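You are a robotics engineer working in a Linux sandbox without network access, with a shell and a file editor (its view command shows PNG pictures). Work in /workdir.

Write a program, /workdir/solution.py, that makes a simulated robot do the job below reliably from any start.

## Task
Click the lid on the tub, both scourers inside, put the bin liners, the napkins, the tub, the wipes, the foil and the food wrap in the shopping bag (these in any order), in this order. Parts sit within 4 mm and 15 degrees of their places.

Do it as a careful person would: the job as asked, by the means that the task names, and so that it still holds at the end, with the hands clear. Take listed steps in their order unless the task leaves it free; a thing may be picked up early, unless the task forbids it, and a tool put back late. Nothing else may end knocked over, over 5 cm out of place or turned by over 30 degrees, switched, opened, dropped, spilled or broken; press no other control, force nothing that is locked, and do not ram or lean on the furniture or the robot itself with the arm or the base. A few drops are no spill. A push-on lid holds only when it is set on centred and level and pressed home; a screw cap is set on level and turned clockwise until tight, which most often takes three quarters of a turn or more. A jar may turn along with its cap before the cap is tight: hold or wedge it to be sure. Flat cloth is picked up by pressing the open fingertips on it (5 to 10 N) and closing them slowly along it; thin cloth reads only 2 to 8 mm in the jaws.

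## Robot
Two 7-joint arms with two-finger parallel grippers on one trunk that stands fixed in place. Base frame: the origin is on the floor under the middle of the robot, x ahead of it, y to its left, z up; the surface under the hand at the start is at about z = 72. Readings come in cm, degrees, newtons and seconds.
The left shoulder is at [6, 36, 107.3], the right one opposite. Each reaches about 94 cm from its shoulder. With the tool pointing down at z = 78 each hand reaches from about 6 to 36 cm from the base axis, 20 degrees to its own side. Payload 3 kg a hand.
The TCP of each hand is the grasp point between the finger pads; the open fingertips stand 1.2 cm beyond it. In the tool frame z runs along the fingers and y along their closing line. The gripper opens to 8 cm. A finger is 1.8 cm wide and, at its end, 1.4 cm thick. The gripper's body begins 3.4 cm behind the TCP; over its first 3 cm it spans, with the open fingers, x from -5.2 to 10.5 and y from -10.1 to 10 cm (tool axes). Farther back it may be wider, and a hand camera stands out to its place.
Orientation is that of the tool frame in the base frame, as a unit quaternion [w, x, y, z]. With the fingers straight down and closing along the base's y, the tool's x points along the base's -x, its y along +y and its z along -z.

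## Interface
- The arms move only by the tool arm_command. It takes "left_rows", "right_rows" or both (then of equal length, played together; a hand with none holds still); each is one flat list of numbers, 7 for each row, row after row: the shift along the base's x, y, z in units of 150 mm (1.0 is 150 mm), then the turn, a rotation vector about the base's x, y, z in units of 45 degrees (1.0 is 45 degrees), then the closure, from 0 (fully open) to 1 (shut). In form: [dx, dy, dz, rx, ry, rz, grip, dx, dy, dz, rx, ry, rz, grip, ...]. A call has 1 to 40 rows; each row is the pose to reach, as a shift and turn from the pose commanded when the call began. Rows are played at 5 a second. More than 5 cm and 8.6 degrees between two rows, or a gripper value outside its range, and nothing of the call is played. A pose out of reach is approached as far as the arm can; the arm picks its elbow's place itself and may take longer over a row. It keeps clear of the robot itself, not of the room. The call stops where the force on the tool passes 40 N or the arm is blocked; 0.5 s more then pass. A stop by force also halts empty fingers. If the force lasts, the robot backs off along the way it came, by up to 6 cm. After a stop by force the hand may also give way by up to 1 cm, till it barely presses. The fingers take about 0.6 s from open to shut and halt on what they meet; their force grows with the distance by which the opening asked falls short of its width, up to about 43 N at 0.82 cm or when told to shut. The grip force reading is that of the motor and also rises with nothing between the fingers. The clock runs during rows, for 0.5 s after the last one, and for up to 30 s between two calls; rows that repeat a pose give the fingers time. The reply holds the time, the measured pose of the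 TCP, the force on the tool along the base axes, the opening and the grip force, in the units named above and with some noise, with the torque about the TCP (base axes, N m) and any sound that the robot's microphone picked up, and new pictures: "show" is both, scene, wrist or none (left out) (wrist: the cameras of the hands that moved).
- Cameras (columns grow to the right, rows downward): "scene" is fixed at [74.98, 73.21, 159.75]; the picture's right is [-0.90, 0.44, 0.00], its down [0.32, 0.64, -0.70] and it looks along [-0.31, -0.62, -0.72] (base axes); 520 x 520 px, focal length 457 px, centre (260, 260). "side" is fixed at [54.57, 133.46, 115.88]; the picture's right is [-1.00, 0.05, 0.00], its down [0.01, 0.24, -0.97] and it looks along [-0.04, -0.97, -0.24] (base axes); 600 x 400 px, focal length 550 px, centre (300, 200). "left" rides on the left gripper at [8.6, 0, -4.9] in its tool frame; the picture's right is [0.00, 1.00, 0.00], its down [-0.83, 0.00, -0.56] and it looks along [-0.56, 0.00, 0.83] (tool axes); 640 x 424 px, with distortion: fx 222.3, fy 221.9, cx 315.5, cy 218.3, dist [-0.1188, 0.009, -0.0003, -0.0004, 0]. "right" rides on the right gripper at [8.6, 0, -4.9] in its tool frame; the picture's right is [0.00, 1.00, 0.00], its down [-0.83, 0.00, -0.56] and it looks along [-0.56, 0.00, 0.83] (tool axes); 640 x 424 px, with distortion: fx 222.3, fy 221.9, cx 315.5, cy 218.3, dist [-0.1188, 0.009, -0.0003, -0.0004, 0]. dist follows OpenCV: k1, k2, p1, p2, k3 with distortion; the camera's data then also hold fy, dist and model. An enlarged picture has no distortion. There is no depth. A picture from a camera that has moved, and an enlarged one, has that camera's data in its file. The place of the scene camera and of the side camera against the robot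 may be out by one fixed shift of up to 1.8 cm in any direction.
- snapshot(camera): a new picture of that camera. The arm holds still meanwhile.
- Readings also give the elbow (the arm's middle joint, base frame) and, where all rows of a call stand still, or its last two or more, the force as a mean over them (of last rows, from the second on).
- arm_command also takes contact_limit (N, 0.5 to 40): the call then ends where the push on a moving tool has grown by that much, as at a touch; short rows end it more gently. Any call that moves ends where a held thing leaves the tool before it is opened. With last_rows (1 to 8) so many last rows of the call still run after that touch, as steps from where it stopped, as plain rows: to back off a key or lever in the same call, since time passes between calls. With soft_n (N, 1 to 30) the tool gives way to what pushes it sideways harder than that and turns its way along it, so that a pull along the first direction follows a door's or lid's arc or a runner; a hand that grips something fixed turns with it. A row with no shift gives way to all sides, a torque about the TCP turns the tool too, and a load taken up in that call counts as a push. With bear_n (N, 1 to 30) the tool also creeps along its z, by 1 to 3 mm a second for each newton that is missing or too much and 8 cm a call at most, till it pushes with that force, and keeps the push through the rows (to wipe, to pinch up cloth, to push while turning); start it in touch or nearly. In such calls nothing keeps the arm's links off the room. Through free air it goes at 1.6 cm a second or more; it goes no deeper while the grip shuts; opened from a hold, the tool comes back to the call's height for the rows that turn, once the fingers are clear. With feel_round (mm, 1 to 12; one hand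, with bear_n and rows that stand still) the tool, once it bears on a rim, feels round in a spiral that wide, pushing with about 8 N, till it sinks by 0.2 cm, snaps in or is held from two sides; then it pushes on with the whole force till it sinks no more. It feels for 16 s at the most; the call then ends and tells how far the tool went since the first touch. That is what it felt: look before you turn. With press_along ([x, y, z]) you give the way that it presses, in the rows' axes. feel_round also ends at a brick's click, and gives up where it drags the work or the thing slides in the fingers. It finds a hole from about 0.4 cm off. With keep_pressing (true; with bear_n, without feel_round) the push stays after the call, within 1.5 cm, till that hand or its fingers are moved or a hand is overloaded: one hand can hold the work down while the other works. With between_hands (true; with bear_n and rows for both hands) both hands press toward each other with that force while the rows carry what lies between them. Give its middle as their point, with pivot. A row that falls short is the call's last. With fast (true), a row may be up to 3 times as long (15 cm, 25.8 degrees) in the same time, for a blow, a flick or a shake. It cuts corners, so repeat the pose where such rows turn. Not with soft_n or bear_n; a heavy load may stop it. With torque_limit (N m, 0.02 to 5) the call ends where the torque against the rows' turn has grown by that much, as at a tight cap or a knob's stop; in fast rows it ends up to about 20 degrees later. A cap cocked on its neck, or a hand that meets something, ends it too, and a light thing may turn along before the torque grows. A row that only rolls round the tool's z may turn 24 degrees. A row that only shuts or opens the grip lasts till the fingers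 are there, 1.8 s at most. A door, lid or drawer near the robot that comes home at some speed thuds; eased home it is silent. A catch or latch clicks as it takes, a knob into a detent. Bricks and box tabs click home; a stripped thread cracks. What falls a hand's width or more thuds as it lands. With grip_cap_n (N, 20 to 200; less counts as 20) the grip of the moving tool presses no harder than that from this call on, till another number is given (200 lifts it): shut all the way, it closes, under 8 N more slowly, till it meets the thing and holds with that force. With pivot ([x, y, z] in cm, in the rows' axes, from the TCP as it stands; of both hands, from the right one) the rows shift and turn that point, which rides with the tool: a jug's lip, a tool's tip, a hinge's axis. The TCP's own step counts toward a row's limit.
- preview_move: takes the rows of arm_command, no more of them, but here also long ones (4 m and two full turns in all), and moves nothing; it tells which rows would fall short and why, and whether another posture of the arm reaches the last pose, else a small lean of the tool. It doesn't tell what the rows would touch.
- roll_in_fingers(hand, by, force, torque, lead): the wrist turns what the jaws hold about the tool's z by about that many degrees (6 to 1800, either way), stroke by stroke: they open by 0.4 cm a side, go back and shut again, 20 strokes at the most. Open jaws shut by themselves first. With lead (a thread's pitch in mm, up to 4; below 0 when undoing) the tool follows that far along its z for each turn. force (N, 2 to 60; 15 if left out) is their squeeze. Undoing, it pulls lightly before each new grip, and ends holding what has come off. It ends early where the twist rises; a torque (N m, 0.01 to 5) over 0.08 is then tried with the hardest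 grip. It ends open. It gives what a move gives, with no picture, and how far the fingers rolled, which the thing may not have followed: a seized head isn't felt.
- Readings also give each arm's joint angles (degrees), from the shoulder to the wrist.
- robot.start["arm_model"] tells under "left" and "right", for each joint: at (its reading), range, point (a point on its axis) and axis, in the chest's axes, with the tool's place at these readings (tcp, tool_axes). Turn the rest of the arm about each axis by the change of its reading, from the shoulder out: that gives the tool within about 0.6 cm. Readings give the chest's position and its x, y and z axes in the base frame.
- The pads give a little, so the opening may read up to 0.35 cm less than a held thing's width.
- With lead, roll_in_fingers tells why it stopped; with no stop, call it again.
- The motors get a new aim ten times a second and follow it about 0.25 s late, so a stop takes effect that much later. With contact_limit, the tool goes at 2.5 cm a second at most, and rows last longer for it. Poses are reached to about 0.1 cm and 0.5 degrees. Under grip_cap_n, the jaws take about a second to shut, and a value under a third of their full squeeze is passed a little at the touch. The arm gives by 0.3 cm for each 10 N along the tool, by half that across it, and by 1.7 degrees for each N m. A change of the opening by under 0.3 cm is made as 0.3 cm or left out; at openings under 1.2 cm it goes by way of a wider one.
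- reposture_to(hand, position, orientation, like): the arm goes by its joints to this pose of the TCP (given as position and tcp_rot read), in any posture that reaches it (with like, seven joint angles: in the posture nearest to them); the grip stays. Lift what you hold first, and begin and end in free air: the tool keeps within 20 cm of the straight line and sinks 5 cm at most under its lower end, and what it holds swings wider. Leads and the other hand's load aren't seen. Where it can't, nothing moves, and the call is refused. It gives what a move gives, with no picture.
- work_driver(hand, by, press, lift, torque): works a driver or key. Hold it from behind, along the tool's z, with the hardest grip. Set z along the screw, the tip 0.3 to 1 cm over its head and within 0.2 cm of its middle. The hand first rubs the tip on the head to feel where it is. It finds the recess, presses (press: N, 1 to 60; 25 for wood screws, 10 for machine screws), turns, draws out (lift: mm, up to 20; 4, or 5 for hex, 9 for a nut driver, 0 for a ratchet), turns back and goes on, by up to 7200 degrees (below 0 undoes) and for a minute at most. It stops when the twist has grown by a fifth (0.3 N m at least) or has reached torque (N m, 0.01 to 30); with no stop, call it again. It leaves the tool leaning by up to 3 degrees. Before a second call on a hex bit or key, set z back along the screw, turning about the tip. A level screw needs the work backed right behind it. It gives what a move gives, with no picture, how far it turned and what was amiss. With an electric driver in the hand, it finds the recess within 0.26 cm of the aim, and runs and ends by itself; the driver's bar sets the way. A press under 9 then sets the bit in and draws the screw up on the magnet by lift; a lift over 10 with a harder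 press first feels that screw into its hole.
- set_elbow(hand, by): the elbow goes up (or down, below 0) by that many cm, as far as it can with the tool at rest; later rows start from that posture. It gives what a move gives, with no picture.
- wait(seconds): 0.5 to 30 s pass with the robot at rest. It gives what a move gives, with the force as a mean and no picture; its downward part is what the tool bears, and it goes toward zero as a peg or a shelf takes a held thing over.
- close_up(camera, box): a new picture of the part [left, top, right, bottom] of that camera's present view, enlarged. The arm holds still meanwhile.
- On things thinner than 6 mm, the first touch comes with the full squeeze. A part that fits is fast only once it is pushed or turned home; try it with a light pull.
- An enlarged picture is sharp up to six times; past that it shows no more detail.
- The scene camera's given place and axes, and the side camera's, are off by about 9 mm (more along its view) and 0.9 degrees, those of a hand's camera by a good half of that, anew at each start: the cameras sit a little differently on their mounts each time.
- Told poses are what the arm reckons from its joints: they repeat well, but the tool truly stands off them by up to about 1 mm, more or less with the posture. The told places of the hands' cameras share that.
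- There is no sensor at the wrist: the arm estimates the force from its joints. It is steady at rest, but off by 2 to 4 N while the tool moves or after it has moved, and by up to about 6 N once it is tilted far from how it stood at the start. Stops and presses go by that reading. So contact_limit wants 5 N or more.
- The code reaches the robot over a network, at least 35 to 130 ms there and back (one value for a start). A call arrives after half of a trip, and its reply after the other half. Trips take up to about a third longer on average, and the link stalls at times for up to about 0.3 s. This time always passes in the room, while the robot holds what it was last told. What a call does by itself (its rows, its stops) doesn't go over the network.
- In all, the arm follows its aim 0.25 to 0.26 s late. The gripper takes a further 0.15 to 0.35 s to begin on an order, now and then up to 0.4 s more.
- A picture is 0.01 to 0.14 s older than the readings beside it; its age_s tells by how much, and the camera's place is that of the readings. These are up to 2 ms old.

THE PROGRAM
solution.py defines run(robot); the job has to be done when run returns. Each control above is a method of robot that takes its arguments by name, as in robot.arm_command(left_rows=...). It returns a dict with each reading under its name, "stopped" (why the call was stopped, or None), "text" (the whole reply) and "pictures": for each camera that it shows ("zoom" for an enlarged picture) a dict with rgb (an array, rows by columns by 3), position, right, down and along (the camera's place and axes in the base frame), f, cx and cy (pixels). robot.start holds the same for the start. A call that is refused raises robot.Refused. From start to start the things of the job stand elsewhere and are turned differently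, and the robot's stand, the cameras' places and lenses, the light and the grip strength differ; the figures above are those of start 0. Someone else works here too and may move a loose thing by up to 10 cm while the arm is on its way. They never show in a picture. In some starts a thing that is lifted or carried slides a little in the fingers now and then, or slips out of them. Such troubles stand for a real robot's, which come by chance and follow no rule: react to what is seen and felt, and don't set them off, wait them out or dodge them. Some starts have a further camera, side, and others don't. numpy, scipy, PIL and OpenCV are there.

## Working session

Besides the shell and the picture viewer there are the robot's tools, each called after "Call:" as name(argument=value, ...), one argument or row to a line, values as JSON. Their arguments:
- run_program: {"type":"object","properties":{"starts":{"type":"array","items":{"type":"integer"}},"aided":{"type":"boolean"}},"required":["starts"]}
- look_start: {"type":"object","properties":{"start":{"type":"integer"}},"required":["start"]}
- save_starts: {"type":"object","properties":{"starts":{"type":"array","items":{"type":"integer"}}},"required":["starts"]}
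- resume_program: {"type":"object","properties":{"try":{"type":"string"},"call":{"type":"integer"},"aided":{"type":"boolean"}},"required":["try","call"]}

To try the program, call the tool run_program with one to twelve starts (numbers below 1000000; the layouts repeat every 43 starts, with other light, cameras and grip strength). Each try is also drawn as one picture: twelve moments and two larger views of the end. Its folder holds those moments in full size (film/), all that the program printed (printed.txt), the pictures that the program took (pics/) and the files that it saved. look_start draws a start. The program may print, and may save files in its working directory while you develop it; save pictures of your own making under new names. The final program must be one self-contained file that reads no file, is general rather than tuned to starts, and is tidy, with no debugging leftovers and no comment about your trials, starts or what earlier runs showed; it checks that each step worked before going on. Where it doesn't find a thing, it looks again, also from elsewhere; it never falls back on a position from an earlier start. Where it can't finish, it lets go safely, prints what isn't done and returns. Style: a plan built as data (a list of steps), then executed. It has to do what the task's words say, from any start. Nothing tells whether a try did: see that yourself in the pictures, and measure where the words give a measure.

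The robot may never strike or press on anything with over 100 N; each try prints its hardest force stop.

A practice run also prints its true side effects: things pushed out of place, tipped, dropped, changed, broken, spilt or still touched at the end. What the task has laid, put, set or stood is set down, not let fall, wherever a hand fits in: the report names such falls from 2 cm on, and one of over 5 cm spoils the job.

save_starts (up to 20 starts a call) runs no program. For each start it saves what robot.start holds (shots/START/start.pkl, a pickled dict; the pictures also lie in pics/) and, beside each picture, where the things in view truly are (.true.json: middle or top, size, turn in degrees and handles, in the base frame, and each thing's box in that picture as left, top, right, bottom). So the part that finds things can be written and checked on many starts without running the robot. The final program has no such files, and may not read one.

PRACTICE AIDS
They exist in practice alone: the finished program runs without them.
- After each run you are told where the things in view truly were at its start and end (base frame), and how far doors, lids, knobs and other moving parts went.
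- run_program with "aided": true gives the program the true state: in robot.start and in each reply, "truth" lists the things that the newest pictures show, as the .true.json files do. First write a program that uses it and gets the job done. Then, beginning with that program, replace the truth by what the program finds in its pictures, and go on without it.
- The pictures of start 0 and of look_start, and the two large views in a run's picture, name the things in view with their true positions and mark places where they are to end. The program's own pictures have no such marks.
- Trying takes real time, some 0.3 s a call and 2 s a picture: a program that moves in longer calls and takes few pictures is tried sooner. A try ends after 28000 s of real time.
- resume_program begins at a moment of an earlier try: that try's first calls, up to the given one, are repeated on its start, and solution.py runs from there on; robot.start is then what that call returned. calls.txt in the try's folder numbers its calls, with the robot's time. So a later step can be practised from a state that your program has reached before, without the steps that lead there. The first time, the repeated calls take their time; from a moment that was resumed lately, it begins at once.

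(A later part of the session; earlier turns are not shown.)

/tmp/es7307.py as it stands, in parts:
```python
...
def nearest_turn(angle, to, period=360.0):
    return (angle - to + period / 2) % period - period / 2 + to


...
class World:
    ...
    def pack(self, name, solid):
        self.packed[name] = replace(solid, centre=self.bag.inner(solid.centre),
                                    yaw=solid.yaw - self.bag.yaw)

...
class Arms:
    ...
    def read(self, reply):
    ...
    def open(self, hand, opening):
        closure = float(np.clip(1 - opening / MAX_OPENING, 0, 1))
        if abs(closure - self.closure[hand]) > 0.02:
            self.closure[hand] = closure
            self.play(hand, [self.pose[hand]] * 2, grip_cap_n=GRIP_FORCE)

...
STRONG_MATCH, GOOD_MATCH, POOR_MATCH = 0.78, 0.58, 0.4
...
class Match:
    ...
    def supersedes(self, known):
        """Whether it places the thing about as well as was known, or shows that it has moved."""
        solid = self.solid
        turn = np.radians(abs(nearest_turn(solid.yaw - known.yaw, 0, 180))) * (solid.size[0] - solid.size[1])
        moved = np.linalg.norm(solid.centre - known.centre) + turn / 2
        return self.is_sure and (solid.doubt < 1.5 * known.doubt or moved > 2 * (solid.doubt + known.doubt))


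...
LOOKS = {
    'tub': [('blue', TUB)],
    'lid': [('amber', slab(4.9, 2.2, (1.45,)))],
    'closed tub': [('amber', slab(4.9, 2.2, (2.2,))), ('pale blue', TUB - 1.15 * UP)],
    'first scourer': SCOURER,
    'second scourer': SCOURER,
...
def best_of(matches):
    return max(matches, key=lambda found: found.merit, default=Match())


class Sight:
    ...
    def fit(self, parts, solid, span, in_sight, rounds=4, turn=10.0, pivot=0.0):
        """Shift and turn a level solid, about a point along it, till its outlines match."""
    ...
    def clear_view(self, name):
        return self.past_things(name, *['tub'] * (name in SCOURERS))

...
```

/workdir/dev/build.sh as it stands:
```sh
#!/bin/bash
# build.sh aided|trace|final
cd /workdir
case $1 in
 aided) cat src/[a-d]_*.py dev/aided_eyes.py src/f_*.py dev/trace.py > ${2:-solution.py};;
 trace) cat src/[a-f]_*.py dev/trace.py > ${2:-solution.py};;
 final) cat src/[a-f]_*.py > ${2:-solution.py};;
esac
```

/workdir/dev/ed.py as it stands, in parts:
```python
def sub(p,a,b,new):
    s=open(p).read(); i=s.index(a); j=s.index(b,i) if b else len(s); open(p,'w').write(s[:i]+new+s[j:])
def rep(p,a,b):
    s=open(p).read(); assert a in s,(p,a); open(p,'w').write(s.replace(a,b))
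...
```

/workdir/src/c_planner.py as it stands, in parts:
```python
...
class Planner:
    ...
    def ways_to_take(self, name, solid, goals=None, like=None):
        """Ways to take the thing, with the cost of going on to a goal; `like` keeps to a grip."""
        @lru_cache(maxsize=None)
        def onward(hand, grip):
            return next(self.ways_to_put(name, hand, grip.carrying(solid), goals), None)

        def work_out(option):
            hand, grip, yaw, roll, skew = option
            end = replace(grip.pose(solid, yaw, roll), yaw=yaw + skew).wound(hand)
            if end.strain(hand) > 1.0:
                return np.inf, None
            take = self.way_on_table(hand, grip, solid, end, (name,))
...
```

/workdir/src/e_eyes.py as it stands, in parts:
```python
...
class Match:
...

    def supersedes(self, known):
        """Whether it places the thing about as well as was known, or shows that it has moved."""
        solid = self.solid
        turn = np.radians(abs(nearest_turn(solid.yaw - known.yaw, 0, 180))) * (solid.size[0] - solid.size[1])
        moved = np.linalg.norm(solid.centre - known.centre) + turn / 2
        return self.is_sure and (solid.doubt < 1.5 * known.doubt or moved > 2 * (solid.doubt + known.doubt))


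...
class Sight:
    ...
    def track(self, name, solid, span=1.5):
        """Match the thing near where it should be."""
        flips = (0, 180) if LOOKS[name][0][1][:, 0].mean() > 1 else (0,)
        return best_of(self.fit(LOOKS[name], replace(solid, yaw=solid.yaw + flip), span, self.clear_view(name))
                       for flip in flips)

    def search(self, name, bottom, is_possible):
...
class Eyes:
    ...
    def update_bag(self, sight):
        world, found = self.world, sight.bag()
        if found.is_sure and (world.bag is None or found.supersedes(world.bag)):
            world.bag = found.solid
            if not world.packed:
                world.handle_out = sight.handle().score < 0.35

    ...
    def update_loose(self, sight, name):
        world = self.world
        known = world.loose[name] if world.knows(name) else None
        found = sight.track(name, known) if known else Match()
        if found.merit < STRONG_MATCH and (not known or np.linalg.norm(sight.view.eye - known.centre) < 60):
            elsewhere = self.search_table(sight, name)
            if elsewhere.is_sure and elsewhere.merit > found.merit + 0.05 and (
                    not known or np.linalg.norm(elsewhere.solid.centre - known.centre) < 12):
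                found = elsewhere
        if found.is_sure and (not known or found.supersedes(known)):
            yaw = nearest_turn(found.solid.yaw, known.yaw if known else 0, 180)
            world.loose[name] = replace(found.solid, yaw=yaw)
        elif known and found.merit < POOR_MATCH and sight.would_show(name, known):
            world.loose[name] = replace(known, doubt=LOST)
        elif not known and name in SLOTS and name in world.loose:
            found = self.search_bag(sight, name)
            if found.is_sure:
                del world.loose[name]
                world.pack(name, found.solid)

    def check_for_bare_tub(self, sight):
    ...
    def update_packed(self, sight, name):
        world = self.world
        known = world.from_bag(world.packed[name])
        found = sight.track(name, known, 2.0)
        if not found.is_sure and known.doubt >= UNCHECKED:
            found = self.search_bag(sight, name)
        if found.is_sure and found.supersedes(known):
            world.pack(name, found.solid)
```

```bash
cd /workdir; cat src/f_job.py; cat dev/trace.py; cat dev/lg.sh; cat dev/ed.py; cat dev/vis.py
```

```text
# --------------------------------------------------------------------------- the job

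TRIES = 5
LID_LEAD = 0.35


@dataclass
class Load:
    """The thing in the working hand."""
    name: str
    solid: Solid
    grip: Grip


class Job:
    def __init__(self, robot):
        self.robot = robot
        self.world = World()
        self.arms = Arms(robot)
        self.planner = Planner(self.world, self.arms)
        self.eyes = Eyes(robot, self.world, self.arms)
        self.load = None

    # ---- getting about and finding things

    def approach(self, choose):
        """Go to the way that choose(last choice) gives, looking and choosing anew until it holds."""
        arms, way, looked = self.arms, None, False
        for _ in range(8):
            way = choose(way)
            if way is None:
                return None
            hand, here = way.hand, arms.pose[way.hand]
            lookout = way.high if way.goal and way.goal.in_bag else way.hover
            if looked and hand == arms.working and here.is_near(lookout, 2.0, 10):
                arms.go(hand, lookout)
                arms.way = way
                return way
            if looked and hand == arms.working and here.is_near(way.high, 6.0, 20):
                arms.go(hand, way.high, lookout)
                arms.way = way
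            elif (hand == arms.working and arms.way and lookout is way.hover
                  and self.planner.is_clear(hand, here, way.hover, self.load)):
                arms.go(hand, way.hover)
                arms.way = way
            else:
                arms.travel(hand, way.high)
                if not self.load:
                    arms.open(hand, MAX_OPENING)
            self.eyes.observe(hand, self.load)
            looked = True
        raise Setback('the place keeps changing')

    def look_round(self, targets, height, is_enough, slant=0.45):
        """Look down at one point after another, each time from a new side, till it is enough."""
        cameras = []
        for target in targets:
            if is_enough():
                break
            self.arms.leave()
            view = self.planner.viewpoint(target, height, slant, cameras)
            if view:
                self.arms.travel(*view)
                cameras.append(self.eyes.observe(view[0]))
        return is_enough()

    def find(self, name):
        """Where the thing lies; one that has been lost is looked for, first where it was."""
        world = self.world
        if not world.knows(name) and not self.load:
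            targets = [world.table.outer([x, y, 0]) for y, x in product((32, -32, 48, -48, 0), (-14, 14))]
            if name in world.loose:
                last = world.loose[name].centre * [1, 1, 0] + TABLE_Z * UP
                targets = [last] * 3 + sorted(targets, key=lambda target: np.linalg.norm(target - last))
            self.look_round(targets, 38, lambda: world.knows(name) or name not in world.unbagged())
        if not world.knows(name):
            raise Setback(f'the {name} is not to be seen on the table')
        return world.loose[name]

    def look_into_bag(self, is_enough):
        return self.look_round([self.world.bag.centre] * 3, 45, is_enough, slant=0.15)

    # ---- taking and setting down

    def take(self, name, goals, limit=np.inf):
        """Take the thing in a grip that also serves one of the goals(); False if there is none."""
        def choose(last):
            self.find(name)
            return self.planner.transfer(name, goals(), limit, last)

        way = self.approach(choose)
        if way is None:
            return False
        self.descend(way, name)
        if not self.arms.clasp(way.hand, KINDS[name]):
            raise Setback(f'the fingers missed the {name}')
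        solid = self.world.loose.pop(name)
        self.load = Load(name, solid, way.grip.carrying(solid))
        self.arms.play(way.hand, [way.end.raised(0.7), way.end.towards(way.near, 0.55), way.near])
        self.check_load()
        self.arms.go(way.hand, way.hover, step=2.0)
        return True

    def descend(self, way, name):
        """Lower the open fingers round the thing."""
        self.arms.open(way.hand, way.opening)
        self.arms.go(way.hand, way.near, step=2.5)
        if self.arms.feel(way.hand, way.end) > 0.35:
            raise Setback(f'the fingers met something over the {name}')

    def check_load(self):
        if not self.arms.holds(self.arms.working):
            raise Setback(f'the {self.load.name} slipped out')
        if self.load.name == 'closed tub' and not self.is_latched():
            raise Setback('the lid came off')

    def bring(self, goals):
        """Carry the load to just over one of the goals(); returns the way, or None."""
        hand = self.arms.working

        def choose(_):
            self.check_load()
            return self.planner.placement(self.load.name, hand, self.load.grip, goals())

        way = self.approach(choose)
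        if way:
            self.arms.go(hand, way.hover, way.near, way.end.shifted(1.5 * UP), step=2.5)
            self.check_load()
        return way

    def release(self, way, below):
        """Lower the load till it touches or is that far below its place, let go and draw back."""
        self.arms.feel(way.hand, way.end.shifted(-below * UP), step=0.25)
        self.arms.open(way.hand, way.opening)
        self.load = None
        self.arms.go(way.hand, way.near, step=1.5)
        self.arms.go(way.hand, way.hover, step=2.5)

    def set_down(self, goals):
        """Set the load down at one of the goals(); False if the hand can reach none."""
        name = self.load.name
        way = self.bring(goals)
        if way is None:
            return False
        there = replace(way.goal.solid, doubt=UNCHECKED)
        if way.goal.in_bag:
            self.world.pack(name, there)
        else:
            self.world.loose[name] = there
        self.release(way, -0.1 if KINDS[name].tilt else 1.0 if way.goal.in_bag else 0.1)
        if way.goal.in_bag:
            self.arms.leave()
        self.eyes.observe(way.hand)
        return True

    def put_aside(self):
        load = self.load
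        here = load.grip.held(load.solid, self.arms.pose[self.arms.working])
        spots = self.planner.free_spots(load.name, here, tuple(SHOULDERS))
        if not self.set_down(lambda: spots):
            raise Setback(f'there is no free place for the {load.name}')

    def make_handy(self, name, hands):
        """Move the thing to where one of the hands has free access: carry it, or else push it."""
        spots = self.planner.free_spots(name, self.find(name), hands)
        plan = None if self.take(name, lambda: spots, limit=12.0) else self.planner.shove(name)
        if plan is None:
            if not self.load and not self.take(name, lambda: spots):
                raise Setback(f'no hand can get at the {name}')
            if not self.set_down(lambda: spots):
                self.put_aside()
            return
        way, push = plan
        self.arms.travel(way.hand, way.high)
        self.arms.open(way.hand, way.opening)
        self.arms.way = way
        self.arms.go(way.hand, way.hover, way.near, step=2.5)
        if self.arms.feel(way.hand, way.end) < 0.8:
            self.arms.feel(way.hand, way.end.shifted(push), step=0.5, force=10)
            self.world.loose[name] = replace(self.world.loose[name].shifted(push), doubt=UNCHECKED)
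            self.arms.go(way.hand, self.arms.pose[way.hand].shifted(6 * UP - 0.5 * unit(push)), step=2.0)
            self.arms.way = None
        self.arms.leave()
        self.eyes.observe(way.hand)

    def fetch(self, name, goals):
        """Get the thing into a hand that can take it to one of the goals()."""
        for _ in range(4):
            if self.take(name, goals, limit=7.0):
                return
            grip = Grip(0.0, self.find(name).size[2] / 2 - KINDS[name].depth, 0.0)
            able = [hand for hand in SHOULDERS
                    if next(self.planner.ways_to_put(name, hand, grip, goals()), None)] or list(SHOULDERS)
            if any(self.planner.is_handy(name, self.find(name), hand) for hand in able):
                break
            self.make_handy(name, able)
        if not self.take(name, goals):
            raise Setback(f'no hand can take the {name} to its place')

    def bring_to_tub(self, name, goals):
        """Get the tub into the open, and the thing to just over one of the goals() on it."""
        for _ in range(4):
            tub = self.find('tub')
            if not any(self.planner.is_handy('tub', tub, hand) for hand in SHOULDERS):
                self.make_handy('tub', tuple(SHOULDERS))
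        self.fetch(name, goals)
        way = self.bring(goals)
        if way is None:
            raise Setback('the tub is out of reach')
        return way

    # ---- the steps of the plan

    def survey(self):
        world = self.world
        for hand in SHOULDERS:
            self.eyes.observe(hand, picture=None if self.arms.working else self.robot.start['pictures'][hand])
        if not self.look_round([vec(50, y, TABLE_Z) for y in (0, 25, -25)], 50, lambda: world.table):
            raise Setback('the table is not to be seen')
        targets = [world.table.outer([x, y, 0]) for x, y in product((-9, 9), (0, 20, -20, 40, -40))]
        if not self.look_round(targets, 45, lambda: world.bag, slant=0.15):
            raise Setback('the bag is not to be seen')
        self.look_into_bag(lambda: world.bag.doubt < 0.5)
        for side in (-1, 1):
            self.look_round([world.table.outer([0, 33 * side, 0])], 45, lambda: False)
        for name in world.unbagged():
            self.find(name)

    def is_surveyed(self):
        world = self.world
        return world.bag and all(name in world.loose for name in world.unbagged())

    def seat_scourer(self, _):
        def pockets():
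            self.find('tub')
            return [Goal(world.pocket(end).shifted(0.5 * UP), beside=('tub',))
                    for end in (1, -1) if end not in world.seated.values()]

        world = self.world
        name = next(name for name in SCOURERS if name not in world.seated)
        way = self.bring_to_tub(name, pockets)
        world.lose(name, way.goal.solid)
        self.release(way, 0.0)
        self.eyes.observe(way.hand)
        self.look_round([world.loose['tub'].centre] * 3, 26, lambda: name in world.seated or world.knows(name))

    def are_seated(self, number):
        return len(self.world.seated) >= number

    def set_lid_on(self):
        """Lay the lid on the tub, a little off along it so that a known end sinks over the neck."""
        def seat():
            tub = self.find('tub')
            if not self.are_seated(len(SCOURERS)):
                raise Setback('a scourer is not in its pocket')
            return [Goal(KINDS['lid'].at(*tub.outer([LID_LEAD, 0, 0])[:2], tub.yaw, tub.top), beside=('tub',))]

        way = self.bring_to_tub('lid', seat)
        self.world.cover()
        self.arms.sounds.clear()
        self.release(way, -0.08)
        self.eyes.observe(way.hand)

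    def is_covered(self):
        return self.world.covered

    def click_lid(self):
        """Square the loose lid up with the jaws, slide it home along the tub and press it down."""
        def choose(_):
            return self.planner.first_followable(
                self.planner.ways_straight_down('closed tub', self.find('closed tub'), SHOULDERS, 2.3))

        arms, kind = self.arms, KINDS['closed tub']
        for direction in (-1, 1, -1):
            way = self.approach(choose)
            if way is None:
                raise Setback('the tub is out of reach')
            hand, tub = way.hand, self.world.loose['closed tub']
            self.descend(way, 'tub')
            arms.clasp(hand, kind)
            arms.open(hand, 6.3)
            upper = way.end.shifted(1.6 * UP)
            arms.go(hand, upper, step=1.0)
            arms.clasp(hand, kind)
            slide = direction * 0.9 * heading(tub.yaw)
            arms.go(hand, upper.shifted(slide + 0.05 * UP), step=0.25)
            arms.open(hand, 6.6)
            self.world.loose['closed tub'] = replace(tub.shifted(slide), doubt=UNCHECKED)
            top = way.end.shifted(slide).level_with(tub.top + FINGERTIP)
            arms.go(hand, top.shifted(1.5 * UP), step=1.5)
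            arms.open(hand, 3.0)
            arms.go(hand, top.shifted(0.6 * UP), step=0.5)
            for force in (24, 36):
                if not self.is_latched():
                    arms.feel(hand, top.shifted(-1.5 * UP), step=0.12, force=force)
                    arms.go(hand, top.shifted(0.9 * UP), step=0.5)
            arms.go(hand, way.hover, step=2.5)
            arms.open(hand, MAX_OPENING)
            if self.is_latched():
                self.eyes.observe(hand)
                return
        raise Setback('the lid does not click')

    def is_latched(self):
        return self.world.covered and self.arms.sounds[-1:] == ['snap']

    def fold_handle_out(self):
        def check_bag():
            world.bag = replace(world.bag, doubt=UNCHECKED)
            self.look_into_bag(lambda: world.bag.doubt < 0.5)

        world, arms = self.world, self.arms
        check_bag()
        if world.handle_out:
            return
        plan = self.planner.handle_arc()
        if plan is None:
            raise Setback('no hand reaches the handle')
        hand, (above, pinch, *arc, clear) = plan
        arms.travel(hand, above)
        arms.open(hand, 5.6)
        arms.go(hand, pinch, step=2.5)
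        arms.shut(hand)
        arms.play(hand, [pose for a, b in zip([pinch] + arc, arc) for pose in between(a, b, 2.0, 7.0)])
        arms.open(hand, MAX_OPENING)
        arms.go(hand, clear, step=2.5)
        check_bag()

    def is_handle_out(self):
        return self.world.handle_out

    def put_in_bag(self, name):
        def places():
            return self.planner.bag_goals(name) or self.planner.bag_goals(name, anywhere=True)

        self.fetch(name, places)
        if not self.set_down(places) and not self.set_down(lambda: self.planner.bag_goals(name, anywhere=True)):
            raise Setback(f'there is no room for the {name} in the bag')
        if not self.look_into_bag(lambda: self.world.packed[name].doubt < UNCHECKED):
            print(f'Set down in the bag, but not to be made out there: the {name}')

    def is_bagged(self, name):
        return name in self.world.packed

    # ---- carrying the plan out

    def recover(self):
        """After a setback: hold nothing, stand clear and see what has happened."""
        arms, world, hand, load = self.arms, self.world, self.arms.working, self.load
        if hand is None:
            return
        if load and (not arms.holds(hand) or load.name == 'closed tub' and not self.is_latched()):
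            world.lose(load.name, load.grip.held(load.solid, arms.pose[hand]))
            self.load = None
            if arms.holds(hand):
                world.uncover()
                lid = world.loose.pop('lid')
                self.load = Load('lid', lid, Grip(0.0, lid.size[2] / 2 - KINDS['closed tub'].depth, 0.0))
        if self.load:
            self.put_aside()
        arms.open(hand, max(arms.width(hand), arms.way.opening) if arms.way else MAX_OPENING)
        arms.leave()
        arms.open(hand, MAX_OPENING)
        self.eyes.observe(hand)

    def withdraw(self):
        self.arms.leave()
        if self.arms.working:
            self.arms.go(self.arms.working, PARKED[self.arms.working])

    def attempt(self, action, *arguments):
        """Whether the action ran through without a setback."""
        try:
            action(self, *arguments)
            return True
        except (Setback, self.robot.Refused) as setback:
            print(f'Setback: {setback}')
            return False

    def carry_out(self, plan):
        """Work on the first step that is not done till none is left; returns those not done."""
        def undone():
            return [step for step in plan if not step.is_done(self, *step.arguments)]

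        tries = Counter()
        while True:
            step = next((step for step in undone() if step.vital or tries[step] < TRIES), None)
            if step is None or tries[step] == TRIES:
                return undone()
            tries[step] += 1
            if not self.attempt(step.action, *step.arguments):
                if not any(self.attempt(Job.recover) for _ in range(TRIES)):
                    return undone()


@dataclass(frozen=True)
class Step:
    title: str
    action: object
    is_done: object
    arguments: tuple = ()
    vital: bool = True      # whether the later steps have to wait for it


PLAN = [
    Step('find the things', Job.survey, Job.is_surveyed),
    Step('seat the first scourer', Job.seat_scourer, Job.are_seated, (1,)),
    Step('seat the second scourer', Job.seat_scourer, Job.are_seated, (2,)),
    Step('set the lid on the tub', Job.set_lid_on, Job.is_covered),
    Step('click the lid home', Job.click_lid, Job.is_latched),
    Step('fold the handle out of the way', Job.fold_handle_out, Job.is_handle_out, vital=False),
    *(Step(f'bag the {name}', Job.put_in_bag, Job.is_bagged, (name,), vital=False) for name in SLOTS),
]


def run(robot):
    job = Job(robot)
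    undone = job.carry_out(PLAN)
    job.attempt(Job.withdraw)
    print('Not done: ' + '; '.join(step.title for step in undone) if undone else 'Done.')


# ---- development only: log of calls, pictures and beliefs
import pickle as _pickle, time as _time
class _Spy:
    def __init__(s, robot):
        s._r = robot; s.start = robot.start; s.Refused = robot.Refused; s.n = 0; s.shots = []; s.log = open('log.txt', 'w'); s.t = 0; s.job = None
    def __getattr__(s, name):
        f = getattr(s._r, name)
        def call(**k):
            s.n += 1
            try: r = f(**k)
            except s.Refused as e:
                s.say('REFUSED', name, e); raise
            s.t = r.get('time', s.t)
            if name == 'arm_command':
                h = 'left' if 'left_rows' in k else 'right'
                extra = [x[:160] for x in r['text'].split('\n') if not x.startswith(('left_', 'right_', 'time', 'chest', 'truth', 'stops so', 'left joints', 'right joints')) and 'joints allow' not in x]
                s.say(h[0], len(k[h + '_rows']) // 7, r[h + '_position'], 'F', r[h + '_contact_force'], 'w', r[h + '_grip_width'], 'ff', r[h + '_finger_force'], {a: b for a, b in k.items() if 'rows' not in a and 'cap' not in a} or '', *extra)
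            elif name == 'preview_move':
                if 'fall short' in r['text']: s.say('preview', r['text'][:300].replace('\n', ' | '))
            elif name in ('snapshot', 'close_up'):
                j = s.job; h = k['camera']
                s.shots.append(dict(n=s.n, t=s.t, hand=h, truth=r.get('truth'), step=s.step, pose=dict(vars(j.arms.pose[h])), width=j.arms.width(h),
                    load=j.load and (j.load.name, dict(vars(j.load.grip))), seated=dict(j.world.seated), packed={n: dict(vars(j.world.from_bag(x))) for n, x in j.world.packed.items()},
                    loose={n: dict(vars(x)) for n, x in j.world.loose.items()}, bag=j.world.bag and dict(vars(j.world.bag)), cam={a: b for a, b in list(r['pictures'].values())[0].items() if a != 'rgb'}))
            return r
        return call
    def say(s, *a):
        print(f'#{s.n} t={s.t}', *a, file=s.log, flush=True)
_run, _attempt, _print, _observe = run, Job.attempt, print, Eyes.observe
def _attempt2(self, action, *arguments):
    spy = self.arms.robot; spy.job = self; spy.step = action.__name__ + ' ' + str(list(arguments)); spy.say('=====', spy.step)
    return _attempt(self, action, *arguments)
Job.attempt = _attempt2
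def _observe2(self, hand, load=None, picture=None):
    w = self.world; state = lambda: {**w.loose, **{'@' + n: x for n, x in w.packed.items()}, 'bag': w.bag, 'table': w.table}
    before = state(); t = _time.process_time(); r = _observe(self, hand, load, picture); spy = self.robot; out = []
    truth = (spy.shots[-1]['truth'] if not picture else None) or []
    for n, x in state().items():
        if x is before.get(n): continue
        if n[0] == '@': x = w.from_bag(x)
        key = {'lid': 'tub lid', 'closed tub': 'tub', 'first scourer': 'steel scourer', 'second scourer': 'steel scourer', 'bag': 'shopping bag'}.get(n.strip('@'), n.strip('@'))
        e = min([np.linalg.norm((x.centre - q['centre'] + ([.7, 0, 0] if n == 'bag' else 0))[:2]) for q in truth if q['name'] == key], default=None)
        out.append(f"{n[:8]} " + ('LOST' if x.doubt == LOST else f"({x.centre[0]:.1f},{x.centre[1]:.1f},{x.yaw:.0f}) d{x.doubt:.2f}" + ('' if e is None else f" e{e:.2f}" + '!!' * bool(e > .5 + x.doubt))))
    spy.say(f'seen {_time.process_time() - t:.1f}s', '; '.join(out), dict(w.seated) if not w.covered and w.seated else '', 'handle_out' * bool(w.handle_out) if 'fold' in spy.step else '')
    if not picture:
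        spy.shots[-1].update(mount=np.median(self.mountings[hand] or [np.zeros(4)], axis=0), table=w.table and dict(vars(w.table)), covered=w.covered); _pickle.dump(spy.shots, open('shots.pkl', 'wb'))
    return r
Eyes.observe = _observe2
def _wrap(cls, name, fmt):
    f = getattr(cls, name)
    def g(self, *a, **k):
        t = _time.process_time(); r = f(self, *a, **k); self.arms.robot.say(name, f'{_time.process_time() - t:.1f}s', fmt(a, r)); return r
    setattr(cls, name, g)
def _p(p): return f'{p.at.round(1)} y{p.yaw:.0f} p{p.pitch:.0f} r{p.roll:.0f}'
def _w(w): return w and f'{w.hand} c{w.cost:.1f} {_p(w.end)} o{w.opening:.1f} {w.grip and round(w.grip.along, 2)} step{(w.hover.at - w.end.at)[:2].round(1)}'
_wrap(Planner, 'transfer', lambda a, r: f'{a[0]} {_w(r)}')
_wrap(Planner, 'placement', lambda a, r: f'{a[0]} {_w(r)}')
_wrap(Planner, 'shove', lambda a, r: f'{a[0]} {r and _w(r[0])} {r and r[1].round(1)}')
_wrap(Planner, 'free_spots', lambda a, r: f'{a[0]} {a[2]} {len(r)}')
_wrap(Planner, 'handle_arc', lambda a, r: r and f'{r[0]} {_p(r[1][1])} {_p(r[1][-2])}')
_wrap(Planner, 'viewpoint', lambda a, r: r and f'{r[0]} {_p(r[1])}')
def run(robot):
    global print
    spy = _Spy(robot)
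    def print(*a, **k):
        _print(*a, **k)
        if not k: spy.say('PRINT', *a)
    _run(spy)
    _print('end', spy.t)
#!/bin/bash
# lg.sh run_start [from-call] [to-call]: the log without plain moves
awk -v a=${2:-0} -v b=${3:-99999} '{n=substr($1,2)+0} n>=a && n<=b' /workdir/runs/${1/_/_start}/log.txt | if [ -z "$ALL" ]; then awk '!($3=="l"||$3=="r") || /stopped|heard/'; else cat; fi | cut -c1-${W:-230}
def sub(p,a,b,new):
    s=open(p).read(); i=s.index(a); j=s.index(b,i) if b else len(s); open(p,'w').write(s[:i]+new+s[j:])
def rep(p,a,b):
    s=open(p).read(); assert a in s,(p,a); open(p,'w').write(s.replace(a,b))
G,W,P,A,E,J=['/workdir/src/'+n+'.py' for n in('a_geometry','b_world','c_planner','d_arms','e_eyes','f_job')]
# vis.py name:run_start:call[:t] ... : picture crop | cues, with the outline tracked from the truth (red); for new-style runs
exec(open('/workdir/dev/eye.py').read())
def shot(d,k): return [s for s in run_shots('/workdir/runs/'+d.replace('_','_start')) if s['n']==int(k)][0]
def sight_of(s):
    w=world_of(s); w.table=Solid(**s['table']); v=View(pic(s),Pose(**s['pose']),s['mount']); return Sight(v,w,s['width'],load_of(s))
def truth_of(s,name,near=None):
    key={'second scourer':'first scourer','closed tub':'tub'}.get(name,name); C=[so for n,so in map(true_solid,s['truth'] or []) if n==key]
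    if not C: return near
    so=min(C,key=lambda so:np.linalg.norm(so.centre-near.centre) if near else 0); return KINDS[name].at(*so.centre[:2],so.yaw,so.bottom)
if __name__=='__main__' and 'NOVIS' not in globals():
  L=[]
  for a in sys.argv[1:]:
    name,d,k=a.split(':'); s=shot(d,k); name=[n for n in KINDS if n.startswith(name)][0]; S=sight_of(s); v,w=S.view,S.world
    old=w.loose.get(name) or (w.from_bag(w.packed[name]) if name in w.packed else None); so=truth_of(s,name,old); m=S.track(name,so)
    parts=[match(v,[p],lambda x:(about(2,m.solid.yaw),m.solid.centre),[0.],[1.],S.clear_view(name),1).score for p in LOOKS[name]]
    print(a,f'merit {m.merit:.2f} seen {m.seen:.2f} doubt {m.solid.doubt:.2f}',np.round(parts,2),'off',m.solid.centre-so.centre,'true',so.centre,so.yaw,'belief',old and old.centre)
    im=(np.clip(v.rgb*.6,0,1)**.8*255).astype(np.uint8)[...,::-1].copy(); ims=[im]+[cv2.cvtColor((np.clip(v.cue(c) if c not in('edge','dark','light') else v.light/3+.7,0,1)*255).astype(np.uint8),cv2.COLOR_GRAY2BGR) for c,_ in (LOOKS[name]*2)[:2]]
    uv=v.project(so.surface(3)).clip(0,[640,424]); lo,hi=uv.min(0),uv.max(0); r=int((hi-lo).max()*1.5+10); k=280/r; c=(lo+hi)/2; P=[]
    for x in ims:
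        x=cv2.resize(cv2.getRectSubPix(x,(r,r),tuple(c)),(280,280),interpolation=cv2.INTER_CUBIC)
        for _,C in LOOKS[name]:
            for u in (v.project(v.outline(m.solid.outer(C),60)[0])-c)*k+140: cv2.circle(x,tuple(int(q) for q in u.clip(-9,999)),1,(0,0,255),-1)
        P.append(x)
    cv2.putText(P[0],f'{a} {m.merit:.2f}',(3,14),0,.5,(0,255,255),1); L.append(np.hstack(P))
  while len(L)%2: L.append(L[0]*0)
  cv2.imwrite('/tmp/a.png',np.vstack([np.hstack(L[i:i+2]) for i in range(0,len(L),2)]))
```

```bash
cd /workdir; cat > /tmp/e1.py <<'EOF'
exec(open('/workdir/dev/ed.py').read())
rep(E,'''        return best_of(self.fit(LOOKS[name], replace(solid, yaw=solid.yaw + flip), span, self.clear_view(name))
                       for flip in flips)
''','''        in_sight = self.clear_view(name)
        fits = [self.fit(LOOKS[name], replace(solid, yaw=solid.yaw + flip), span, in_sight) for flip in flips]
        if name == 'closed tub' and fits[0].merit < STRONG_MATCH:
            # A lid that is still loose may lie askew, so the tub and the lid's label are matched apart.
            label, tub = (self.fit([part], solid, span, in_sight) for part in LOOKS[name])
            fits.append(replace(tub, weakest=min(label.score, tub.score)))
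        return best_of(fits)
''')
EOF
python3 /tmp/e1.py; dev/build.sh trace; dev/lg.sh 039_8 | tail -60
```

```text
#32 t=42.5 seen 1.0s lid (50.1,41.0,92) d0.27 e0.13; tub (43.8,28.6,0) d0.15 e0.08  
#33 t=42.5 placement 0.0s first scourer left c0.1 [46.2 28.6 75.5] y0 p0 r0 o6.8 0.0 step[0. 0.]
#40 t=52.5 seen 0.8s lid (50.1,41.1,91) d0.27 e0.12; tub (43.8,28.6,0) d0.16 e0.10; second s (33.6,42.7,-6) d0.29 e0.24 {'first scourer': 1} 
#40 t=52.5 ===== seat_scourer [2]
#42 t=52.5 transfer 0.5s second scourer left c0.9 [33.6 42.7 74.6] y0 p15 r0 o6.8 0.0 step[0. 0.]
#44 t=55.9 seen 0.4s second s (33.4,42.9,-7) d0.16 e0.01 {'first scourer': 1} 
#46 t=55.9 transfer 0.1s second scourer left c0.8 [33.4 42.9 74.6] y0 p15 r0 o6.8 0.0 step[0. 0.]
#53 t=66.8 placement 0.0s second scourer left c0.2 [41.4 28.6 75.5] y0 p15 r0 o6.8 0.0 step[0. 0.]
#55 t=69.3 seen 0.7s  {'first scourer': 1} 
#56 t=69.3 placement 0.0s second scourer left c0.1 [41.4 28.6 75.5] y0 p15 r0 o6.8 0.0 step[0. 0.]
#63 t=79.5 seen 0.7s tub (43.8,28.6,-0) d0.18 e0.06 {'first scourer': 1, 'second scourer': -1} 
#63 t=79.5 ===== set_lid_on []
#65 t=79.5 transfer 0.1s lid left c0.9 [50.1 41.1 74.2] y91 p15 r0 o8.0 0.0 step[0. 0.]
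#67 t=84.0 seen 0.4s lid (50.1,41.1,91) d0.16 e0.17; bin line (63.7,40.8,34) d0.23 e0.06; tub (43.9,28.9,-0) d0.17 e0.34 {'first scourer': 1, 'second scourer': -1} 
#69 t=84.0 transfer 0.0s lid left c0.9 [50.1 41.1 74.2] y91 p15 r0 o8.0 0.0 step[0. 0.]
#78 t=96.9 placement 0.0s lid left c0.2 [44.2 28.9 76.3] y-0 p15 r0 o8.0 0.0 step[0. 0.]
#80 t=100.4 seen 0.7s  {'first scourer': 1, 'second scourer': -1} 
#81 t=100.4 placement 0.0s lid left c0.0 [44.2 28.9 76.3] y-0 p15 r0 o8.0 0.0 step[0. 0.]
#88 t=109.9 seen 1.2s closed t LOST  
#88 t=109.9 ===== click_lid []
#90 t=113.0 viewpoint 0.0s left [ 35.4  28.9 105.1] y0 p0 r0
#92 t=115.3 seen 0.7s   
#93 t=115.3 viewpoint 0.0s left [ 43.9  37.4 105.1] y-90 p0 r0
#95 t=120.3 seen 0.5s bin line (63.4,40.8,35) d0.33 e0.31; closed t (43.8,28.8,0) d0.32 e0.21  
#98 t=124.4 seen 1.1s   
#101 t=127.5 seen 0.9s closed t LOST  
#103 t=130.2 viewpoint 0.0s left [ 52.3  28.8 105.1] y-180 p0 r0
#105 t=131.8 seen 0.9s bin line (63.4,40.8,35) d0.29 e0.28; closed t (43.7,29.1,-4) d0.32 e0.52  
#108 t=134.2 seen 1.1s   
#111 t=137.4 seen 0.8s closed t LOST  
#113 t=140.2 viewpoint 0.0s left [ 52.2  29.1 105.1] y-180 p0 r0
#115 t=141.7 seen 0.9s bin line (63.4,40.9,35) d0.29 e0.28; closed t (43.7,29.2,-5) d0.32 e0.62  
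#118 t=144.2 seen 1.1s   
#121 t=147.5 seen 1.0s closed t LOST  
#123 t=150.4 viewpoint 0.0s left [ 52.2  29.2 105.1] y-180 p0 r0
#125 t=151.9 seen 0.9s bin line (63.4,40.8,35) d0.29 e0.30; closed t (43.7,29.1,-4) d0.32 e0.52  
#128 t=154.4 seen 1.2s   
#131 t=157.8 seen 1.1s closed t LOST  
#131 t=157.8 PRINT Setback: the place keeps changing
#131 t=157.8 ===== recover []
#133 t=161.1 seen 1.2s   
#133 t=161.1 ===== click_lid []
#134 t=161.1 viewpoint 0.0s left [ 52.2  29.1 105.1] y-180 p0 r0
#136 t=163.9 seen 0.9s bin line (63.5,40.8,35) d0.29 e0.21; closed t (43.8,29.2,-6) d0.32 e0.61  
#139 t=166.4 seen 1.2s   
#142 t=170.1 seen 1.2s closed t LOST  
#144 t=173.3 viewpoint 0.0s left [ 52.3  29.2 105.1] y-180 p0 r0
#146 t=174.8 seen 0.9s bin line (63.4,40.8,35) d0.29 e0.29; closed t (43.8,29.2,-5) d0.32 e0.59  
#149 t=177.3 seen 1.2s   
#152 t=180.9 seen 1.1s closed t LOST  
#154 t=184.2 viewpoint 0.0s left [ 52.3  29.2 105.1] y-180 p0 r0
#156 t=185.9 seen 0.9s bin line (63.4,40.8,35) d0.29 e0.31  
#157 t=185.9 viewpoint 0.0s left [ 43.8  37.7 105.1] y-90 p0 r0
#159 t=190.4 seen 0.5s bin line (63.3,40.7,35) d0.33 e0.45; closed t (43.8,28.7,-1) d0.32 e0.17  
#162 t=194.6 seen 0.5s bin line (63.8,40.9,33) d0.45 e0.09  
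#165 t=197.3 seen 1.3s   
#180 t=221.5 l 18 [42.95, 28.75, 77.52] F [-1.1, -0.9, 4.3] w 3.08 ff 0.3 {'contact_limit': 24} heard: snap stopped in row 14 (left hand): the force on the tool changed by as much as was asked; the commanded pose now lies on the r
#184 t=225.5 seen 1.1s closed t (43.2,28.7,-1) d0.16 e0.09  
#184 t=225.5 ===== fold_handle_out []
#186 t=228.5 viewpoint 0.0s left [ 48.3   1.1 112.1] y-0 p0 r0
```

```bash
cd /workdir; cat > /tmp/e2.py <<'EOF'
exec(open('/workdir/dev/ed.py').read())
sub(E,'    def supersedes(self, known):','@lru_cache(maxsize=None)\ndef lattice','''    def merged(self, known):
        """The place that the match and what was known give together, unless the thing has moved."""
        if known is None:
            return self.solid
        solid = replace(self.solid, yaw=nearest_turn(self.solid.yaw, known.yaw, 180))
        shift, turn = known.centre - solid.centre, known.yaw - solid.yaw
        moved = np.linalg.norm(shift) + np.radians(abs(turn)) * abs(solid.size[0] - solid.size[1]) / 2
        if moved > 2 * (solid.doubt + known.doubt):
            return solid
        share = 1 / (1 + (known.doubt / solid.doubt) ** 4)
        return replace(solid, centre=solid.centre + share * shift, yaw=solid.yaw + share * turn,
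                       doubt=min(solid.doubt, known.doubt))


''')
rep(E,'''        if found.is_sure and (world.bag is None or found.supersedes(world.bag)):
            world.bag = found.solid
            if not world.packed:
''','''        if found.is_sure:
            world.bag = found.merged(world.bag)
            if found.solid.doubt < 0.5 and not world.packed:
''')
rep(E,'''        if found.is_sure and (not known or found.supersedes(known)):
            yaw = nearest_turn(found.solid.yaw, known.yaw if known else 0, 180)
            world.loose[name] = replace(found.solid, yaw=yaw)
''','''        if found.is_sure:
            world.loose[name] = found.merged(known)
''')
rep(E,'''        if found.is_sure and found.supersedes(known):
            world.pack(name, found.solid)''','''        if found.is_sure:
            world.pack(name, found.merged(known))''')
rep('/workdir/dev/trace.py',"if x is before.get(n): continue","if x is before.get(n) or (x and before.get(n) and np.linalg.norm(x.centre - before[n].centre) < .05 and x.doubt == before[n].doubt): continue")
EOF
python3 /tmp/e2.py; dev/build.sh trace; python3 -c "import solution"
```

```text
(no output)
```

Call:
run_program(
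  starts=[0,8,3],
  aided=true,
)

```text
start 0: the program ran to its end; ended at 460 s after 337 calls; force stops 0; side effects: none; picture: runs/040_start0/film.png
truly, at the start (base frame, cm): tub middle [80.4, 26.1, 73.0], turned -14.0 degrees; steel scourer middle [61.0, 21.6, 73.7], turned 110.0 degrees; steel scourer middle [43.3, 30.6, 73.7], turned 65.0 degrees; tub lid middle [59.6, 31.8, 73.4], turned -167.0 degrees; bin liners middle [46.6, 45.4, 74.6], turned 151.0 degrees; shopping bag middle [52.4, -4.0, 79.2]; napkins middle [78.6, -22.7, 74.1], turned -133.0 degrees; wipes middle [70.1, -43.5, 73.6], turned -162.0 degrees; foil middle [40.5, -36.4, 74.1], turned 93.0 degrees; food wrap middle [52.7, -37.4, 74.1], turned 159.0 degrees
truly, at the end (base frame, cm): tub middle [46.5, -7.0, 77.3], turned 158.0 degrees; steel scourer middle [44.3, -6.2, 78.3], turned -33.0 degrees; steel scourer middle [48.9, -8.0, 78.3], turned -136.0 degrees; tub lid middle [46.5, -7.0, 79.1], turned -22.0 degrees; bin liners middle [47.4, 4.5, 74.6], turned -46.0 degrees; shopping bag middle [49.9, -3.8, 79.3]; napkins middle [54.1, -0.9, 78.2]; wipes middle [50.2, -4.1, 82.0]; foil middle [50.1, -2.3, 74.1], turned -137.0 degrees; food wrap middle [51.0, -11.0, 74.1], turned 129.0 degrees
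Done.
end 459.6

start 8: the program ran to its end; ended at 422 s after 322 calls; force stops 0; side effects: none; picture: runs/040_start8/film.png
truly, at the start (base frame, cm): tub middle [43.8, 28.5, 73.0], turned -180.0 degrees; steel scourer middle [61.2, 23.3, 73.7], turned 29.0 degrees; steel scourer middle [33.4, 42.9, 73.7], turned -146.0 degrees; tub lid middle [50.0, 41.0, 73.4], turned -89.0 degrees; bin liners middle [63.7, 40.8, 74.6], turned -56.0 degrees; shopping bag middle [47.4, 1.0, 79.2]; napkins middle [73.8, -14.0, 74.1], turned 51.0 degrees; wipes middle [55.9, -36.6, 73.6], turned -34.0 degrees; foil middle [36.2, -40.2, 74.1], turned -85.0 degrees; food wrap middle [43.9, -29.5, 74.1], turned -177.0 degrees
truly, at the end (base frame, cm): tub middle [43.1, -2.5, 77.3], turned -18.0 degrees; steel scourer middle [40.8, -1.8, 78.4], turned -75.0 degrees; steel scourer middle [45.4, -3.2, 78.4], turned 15.0 degrees; tub lid middle [43.1, -2.5, 79.1], turned -19.0 degrees; bin liners middle [44.2, 8.4, 74.6], turned -45.0 degrees; shopping bag middle [46.8, 1.1, 79.3]; napkins middle [50.7, 3.7, 78.2]; wipes middle [46.7, 0.6, 82.0]; foil middle [46.7, 2.2, 74.1], turned 43.0 degrees; food wrap middle [47.3, -6.5, 74.1], turned 129.0 degrees
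Done.
end 422.2

start 3: the program ran to its end; ended at 115 s after 90 calls; force stops 0; side effects: none; picture: runs/040_start3/film.png
truly, at the start (base frame, cm): tub middle [54.2, 21.0, 73.0], turned -43.0 degrees; steel scourer middle [55.7, 37.4, 73.7], turned 162.0 degrees; steel scourer middle [78.1, 24.3, 73.7], turned 59.0 degrees; tub lid middle [39.7, 34.4, 73.4], turned -147.0 degrees; bin liners middle [71.6, 6.5, 74.6], turned -115.0 degrees; shopping bag middle [47.4, -9.0, 79.2]; napkins middle [64.8, -20.5, 74.1], turned -85.0 degrees; wipes middle [69.2, -47.8, 73.6], turned 65.0 degrees; foil middle [37.1, -40.0, 74.1], turned -81.0 degrees; food wrap middle [46.1, -36.2, 74.1], turned -180.0 degrees
truly, at the end (base frame, cm): tub middle [54.2, 21.0, 73.0], turned -43.0 degrees; steel scourer middle [52.3, 22.7, 74.1], turned 125.0 degrees; steel scourer middle [78.1, 24.3, 73.7], turned 59.0 degrees; tub lid middle [39.7, 34.4, 73.4], turned -147.0 degrees; bin liners middle [71.6, 6.5, 74.6], turned -115.0 degrees; shopping bag middle [47.4, -9.0, 79.2]; napkins middle [64.8, -20.5, 74.1], turned -85.0 degrees; wipes middle [69.2, -47.8, 73.6], turned 65.0 degrees; foil middle [37.1, -40.0, 74.1], turned -81.0 degrees; food wrap middle [46.1, -36.2, 74.1], turned -180.0 degrees
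Setback: the foil is not to be seen on the table
Setback: no hand can get at the second scourer
Setback: no hand can get at the second scourer
Setback: no hand can get at the second scourer
Setback: no hand can get at the second scourer
Setback: no hand can get at the second scourer
Not done: seat the second scourer; set the lid on the tub; click the lid home; fold the handle out of the way; bag the food wrap; bag the bin liners; bag the foil; bag the closed tub; bag the napkins; bag the wipes
end 115.2
```

```bash
cd /workdir; dev/lg.sh 040_3
```

```text
#0 t=0 ===== survey []
#0 t=0 seen 0.9s table (57.8,-9.4,0) d1.16  
#0 t=0 seen 2.4s lid (39.6,34.5,34) d0.79; bin line (71.5,6.4,64) d0.50; napkins (64.9,-20.4,94) d0.36; wipes (68.9,-47.6,154) d0.44; food wra (46.0,-36.3,270) d0.37; bag (46.6,-9.0,-0) d0.90  
#1 t=0 viewpoint 0.0s right [ 48.5  -9.  112.1] y0 p0 r0
#4 t=8.0 seen 1.2s lid (39.6,34.3,33) d0.57 e0.10; bin line (71.5,6.4,64) d0.50 e0.18; tub (54.0,21.0,136) d0.86 e0.20; first sc (55.8,37.7,1) d0.65 e0.34; second s (39.0,-49.5,-5) d0.54 e83.55!!; bag (46.5,-9.0,-0) d0.30 e0.18  
#5 t=8.0 viewpoint 0.0s right [ 46.2 -42.4 112.1] y0 p0 r0
#7 t=11.8 seen 0.8s wipes (68.9,-47.7,155) d0.44 e0.37; food wra (45.9,-36.3,270) d0.32 e0.18; second s (37.5,-48.4,-1) d0.31 e83.22!!  
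#8 t=11.8 viewpoint 0.0s left [ 46.1  23.6 112.1] y-0 p0 r0
#11 t=17.1 seen 0.4s lid (40.0,34.2,34) d0.33 e0.35; bin line (71.6,6.4,64) d0.50 e0.07; tub (54.5,20.9,137) d0.35 e0.28; first sc (55.8,37.5,3) d0.38 e0.14  
#12 t=17.1 viewpoint 0.0s left [ 35.3  22.6 105.1] y0 p0 r0
#14 t=19.1 seen 0.5s lid (39.9,34.3,33) d0.32 e0.26; first sc (55.8,37.6,3) d0.38 e0.22  
#15 t=19.1 viewpoint 0.0s left [ 63.3  22.6 105.1] y-0 p0 r0
#17 t=21.9 seen 0.7s bin line (71.7,6.4,65) d0.36 e0.15; napkins (64.9,-20.4,94) d0.36 e0.15; tub (54.4,20.9,137) d0.27 e0.25; first sc (55.8,37.5,5) d0.30 e0.16  
#18 t=21.9 viewpoint 0.0s right [ 35.4 -41.4 105.1] y0 p0 r0
#21 t=28.1 seen 1.0s second s (37.8,-48.4,-0) d0.29 e83.15!!  
#22 t=28.1 viewpoint 0.0s right [ 63.4 -41.4 105.1] y-0 p0 r0
#24 t=31.6 seen 1.2s napkins (64.9,-20.5,93) d0.35 e0.05; wipes (68.9,-47.8,155) d0.30 e0.26  
#25 t=31.6 viewpoint 0.0s left [ 36.4  42.9 105.1] y-30 p0 r0
#28 t=37.9 seen 0.5s lid (39.9,34.2,33) d0.32 e0.29; first sc (56.0,37.4,5) d0.30 e0.27  
#29 t=37.9 viewpoint 0.0s left [ 64.4  42.9 105.1] y-30 p0 r0
#31 t=40.7 seen 0.1s lid (40.0,34.2,33) d0.32 e0.32; first sc (55.9,37.2,6) d0.28 e0.25  
#32 t=40.7 viewpoint 0.0s right [ 36.5 -61.6 105.1] y30 p0 r0
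#35 t=46.3 seen 0.3s   
#36 t=46.3 viewpoint 0.0s right [ 64.5 -61.6 105.1] y30 p0 r0
#38 t=48.9 seen 0.3s wipes (69.0,-47.8,155) d0.30 e0.22  
#39 t=48.9 viewpoint 0.0s right [ 36.5 -13.6 105.1] y30 p0 r0
#41 t=52.8 seen 1.2s   
#42 t=52.8 viewpoint 0.0s right [ 71.8 -17.9 105.1] y90 p0 r0
#44 t=57.0 seen 0.7s bin line (73.1,5.9,103) d0.43 e1.66!!; napkins (64.7,-20.7,94) d0.28 e0.18  
#44 t=57.0 PRINT Setback: the foil is not to be seen on the table
#44 t=57.0 ===== recover []
#45 t=57.0 seen 0.7s bin line (73.2,5.8,103) d0.43 e1.70!!; napkins (64.7,-20.7,95) d0.28 e0.21  
#45 t=57.0 ===== survey []
#46 t=57.0 seen 0.2s bin line (73.1,5.9,102) d0.43 e1.63!!  
#47 t=57.0 seen 0.7s bin line (73.1,5.8,102) d0.43 e1.69!!  
#48 t=57.0 viewpoint 0.0s right [ 57.9 -54.  112.1] y90 p0 r0
#50 t=62.4 seen 0.3s wipes (69.0,-47.9,155) d0.30 e0.24; foil (35.1,-40.5,87) d0.44 e2.02!!  
#51 t=62.4 viewpoint 0.0s right [ 57.8  12.  112.1] y90 p0 r0
#53 t=67.4 seen 1.4s lid (39.9,34.2,33) d0.32 e0.29; bin line (71.4,6.3,65) d0.33 e0.29; tub (54.4,20.9,137) d0.27 e0.23  
#53 t=67.4 ===== seat_scourer [1]
#55 t=67.4 transfer 0.2s first scourer left c0.9 [55.9 37.3 74.6] y0 p0 r0 o6.8 0.0 step[0. 0.]
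#58 t=76.7 seen 0.1s bin line (71.4,6.3,65) d0.33 e0.25; first sc (55.9,37.4,6) d0.24 e0.18  
#60 t=76.7 transfer 0.1s first scourer left c0.3 [55.9 37.4 74.6] y0 p0 r0 o6.8 0.0 step[0. 0.]
#62 t=78.8 seen 0.1s tub (54.3,21.0,137) d0.27 e0.10; first sc (56.0,37.4,6) d0.16 e0.28  
#64 t=78.8 transfer 0.1s first scourer left c0.2 [56.  37.4 74.6] y0 p0 r0 o6.8 0.0 step[0. 0.]
#72 t=91.1 placement 0.0s first scourer left c0.2 [52.6 22.6 75.5] y-43 p0 r0 o6.8 0.0 step[0. 0.]
#74 t=93.3 seen 0.8s   
#75 t=93.3 placement 0.0s first scourer left c0.0 [52.6 22.6 75.5] y-43 p0 r0 o6.8 0.0 step[0. 0.]
#82 t=102.7 seen 0.1s tub (54.3,21.0,137) d0.19 e0.07 {'first scourer': 1} 
#82 t=102.7 ===== seat_scourer [2]
#82 t=102.7 transfer 0.1s second scourer None
#82 t=102.7 free_spots 0.8s second scourer ['left', 'right'] 80
#82 t=102.7 transfer 0.1s second scourer None
#82 t=102.7 shove 0.0s second scourer None None
#82 t=102.7 transfer 0.1s second scourer None
#82 t=102.7 PRINT Setback: no hand can get at the second scourer
#82 t=102.7 ===== recover []
#85 t=107.1 seen 0.1s bin line (71.5,6.3,65) d0.33 e0.21 {'first scourer': 1} 
#85 t=107.1 ===== seat_scourer [2]
#85 t=107.1 transfer 0.1s second scourer None
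#85 t=107.1 free_spots 0.7s second scourer ['left', 'right'] 80
#85 t=107.1 transfer 0.1s second scourer None
#85 t=107.1 shove 0.0s second scourer None None
#85 t=107.1 transfer 0.1s second scourer None
#85 t=107.1 PRINT Setback: no hand can get at the second scourer
#85 t=107.1 ===== recover []
#86 t=107.1 seen 0.1s  {'first scourer': 1} 
#86 t=107.1 ===== seat_scourer [2]
#86 t=107.1 transfer 0.1s second scourer None
#86 t=107.1 free_spots 0.7s second scourer ['left', 'right'] 80
#86 t=107.1 transfer 0.1s second scourer None
#86 t=107.1 shove 0.0s second scourer None None
#86 t=107.1 transfer 0.1s second scourer None
#86 t=107.1 PRINT Setback: no hand can get at the second scourer
#86 t=107.1 ===== recover []
#87 t=107.1 seen 0.1s  {'first scourer': 1} 
#87 t=107.1 ===== seat_scourer [2]
#87 t=107.1 transfer 0.1s second scourer None
#87 t=107.1 free_spots 0.8s second scourer ['left', 'right'] 80
#87 t=107.1 transfer 0.1s second scourer None
#87 t=107.1 shove 0.0s second scourer None None
#87 t=107.1 transfer 0.1s second scourer None
#87 t=107.1 PRINT Setback: no hand can get at the second scourer
#87 t=107.1 ===== recover []
#88 t=107.1 seen 0.1s  {'first scourer': 1} 
#88 t=107.1 ===== seat_scourer [2]
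#88 t=107.1 transfer 0.1s second scourer None
#88 t=107.1 free_spots 0.8s second scourer ['left', 'right'] 80
#88 t=107.1 transfer 0.1s second scourer None
#88 t=107.1 shove 0.0s second scourer None None
#88 t=107.1 transfer 0.1s second scourer None
#88 t=107.1 PRINT Setback: no hand can get at the second scourer
#88 t=107.1 ===== recover []
#89 t=107.1 seen 0.1s  {'first scourer': 1} 
#89 t=107.1 ===== withdraw []
#90 t=115.2 PRINT Not done: seat the second scourer; set the lid on the tub; click the lid home; fold the handle out of the way; bag the food wrap; bag the bin liners; bag the foil; bag the closed tub; bag the napkins; bag the wip
```

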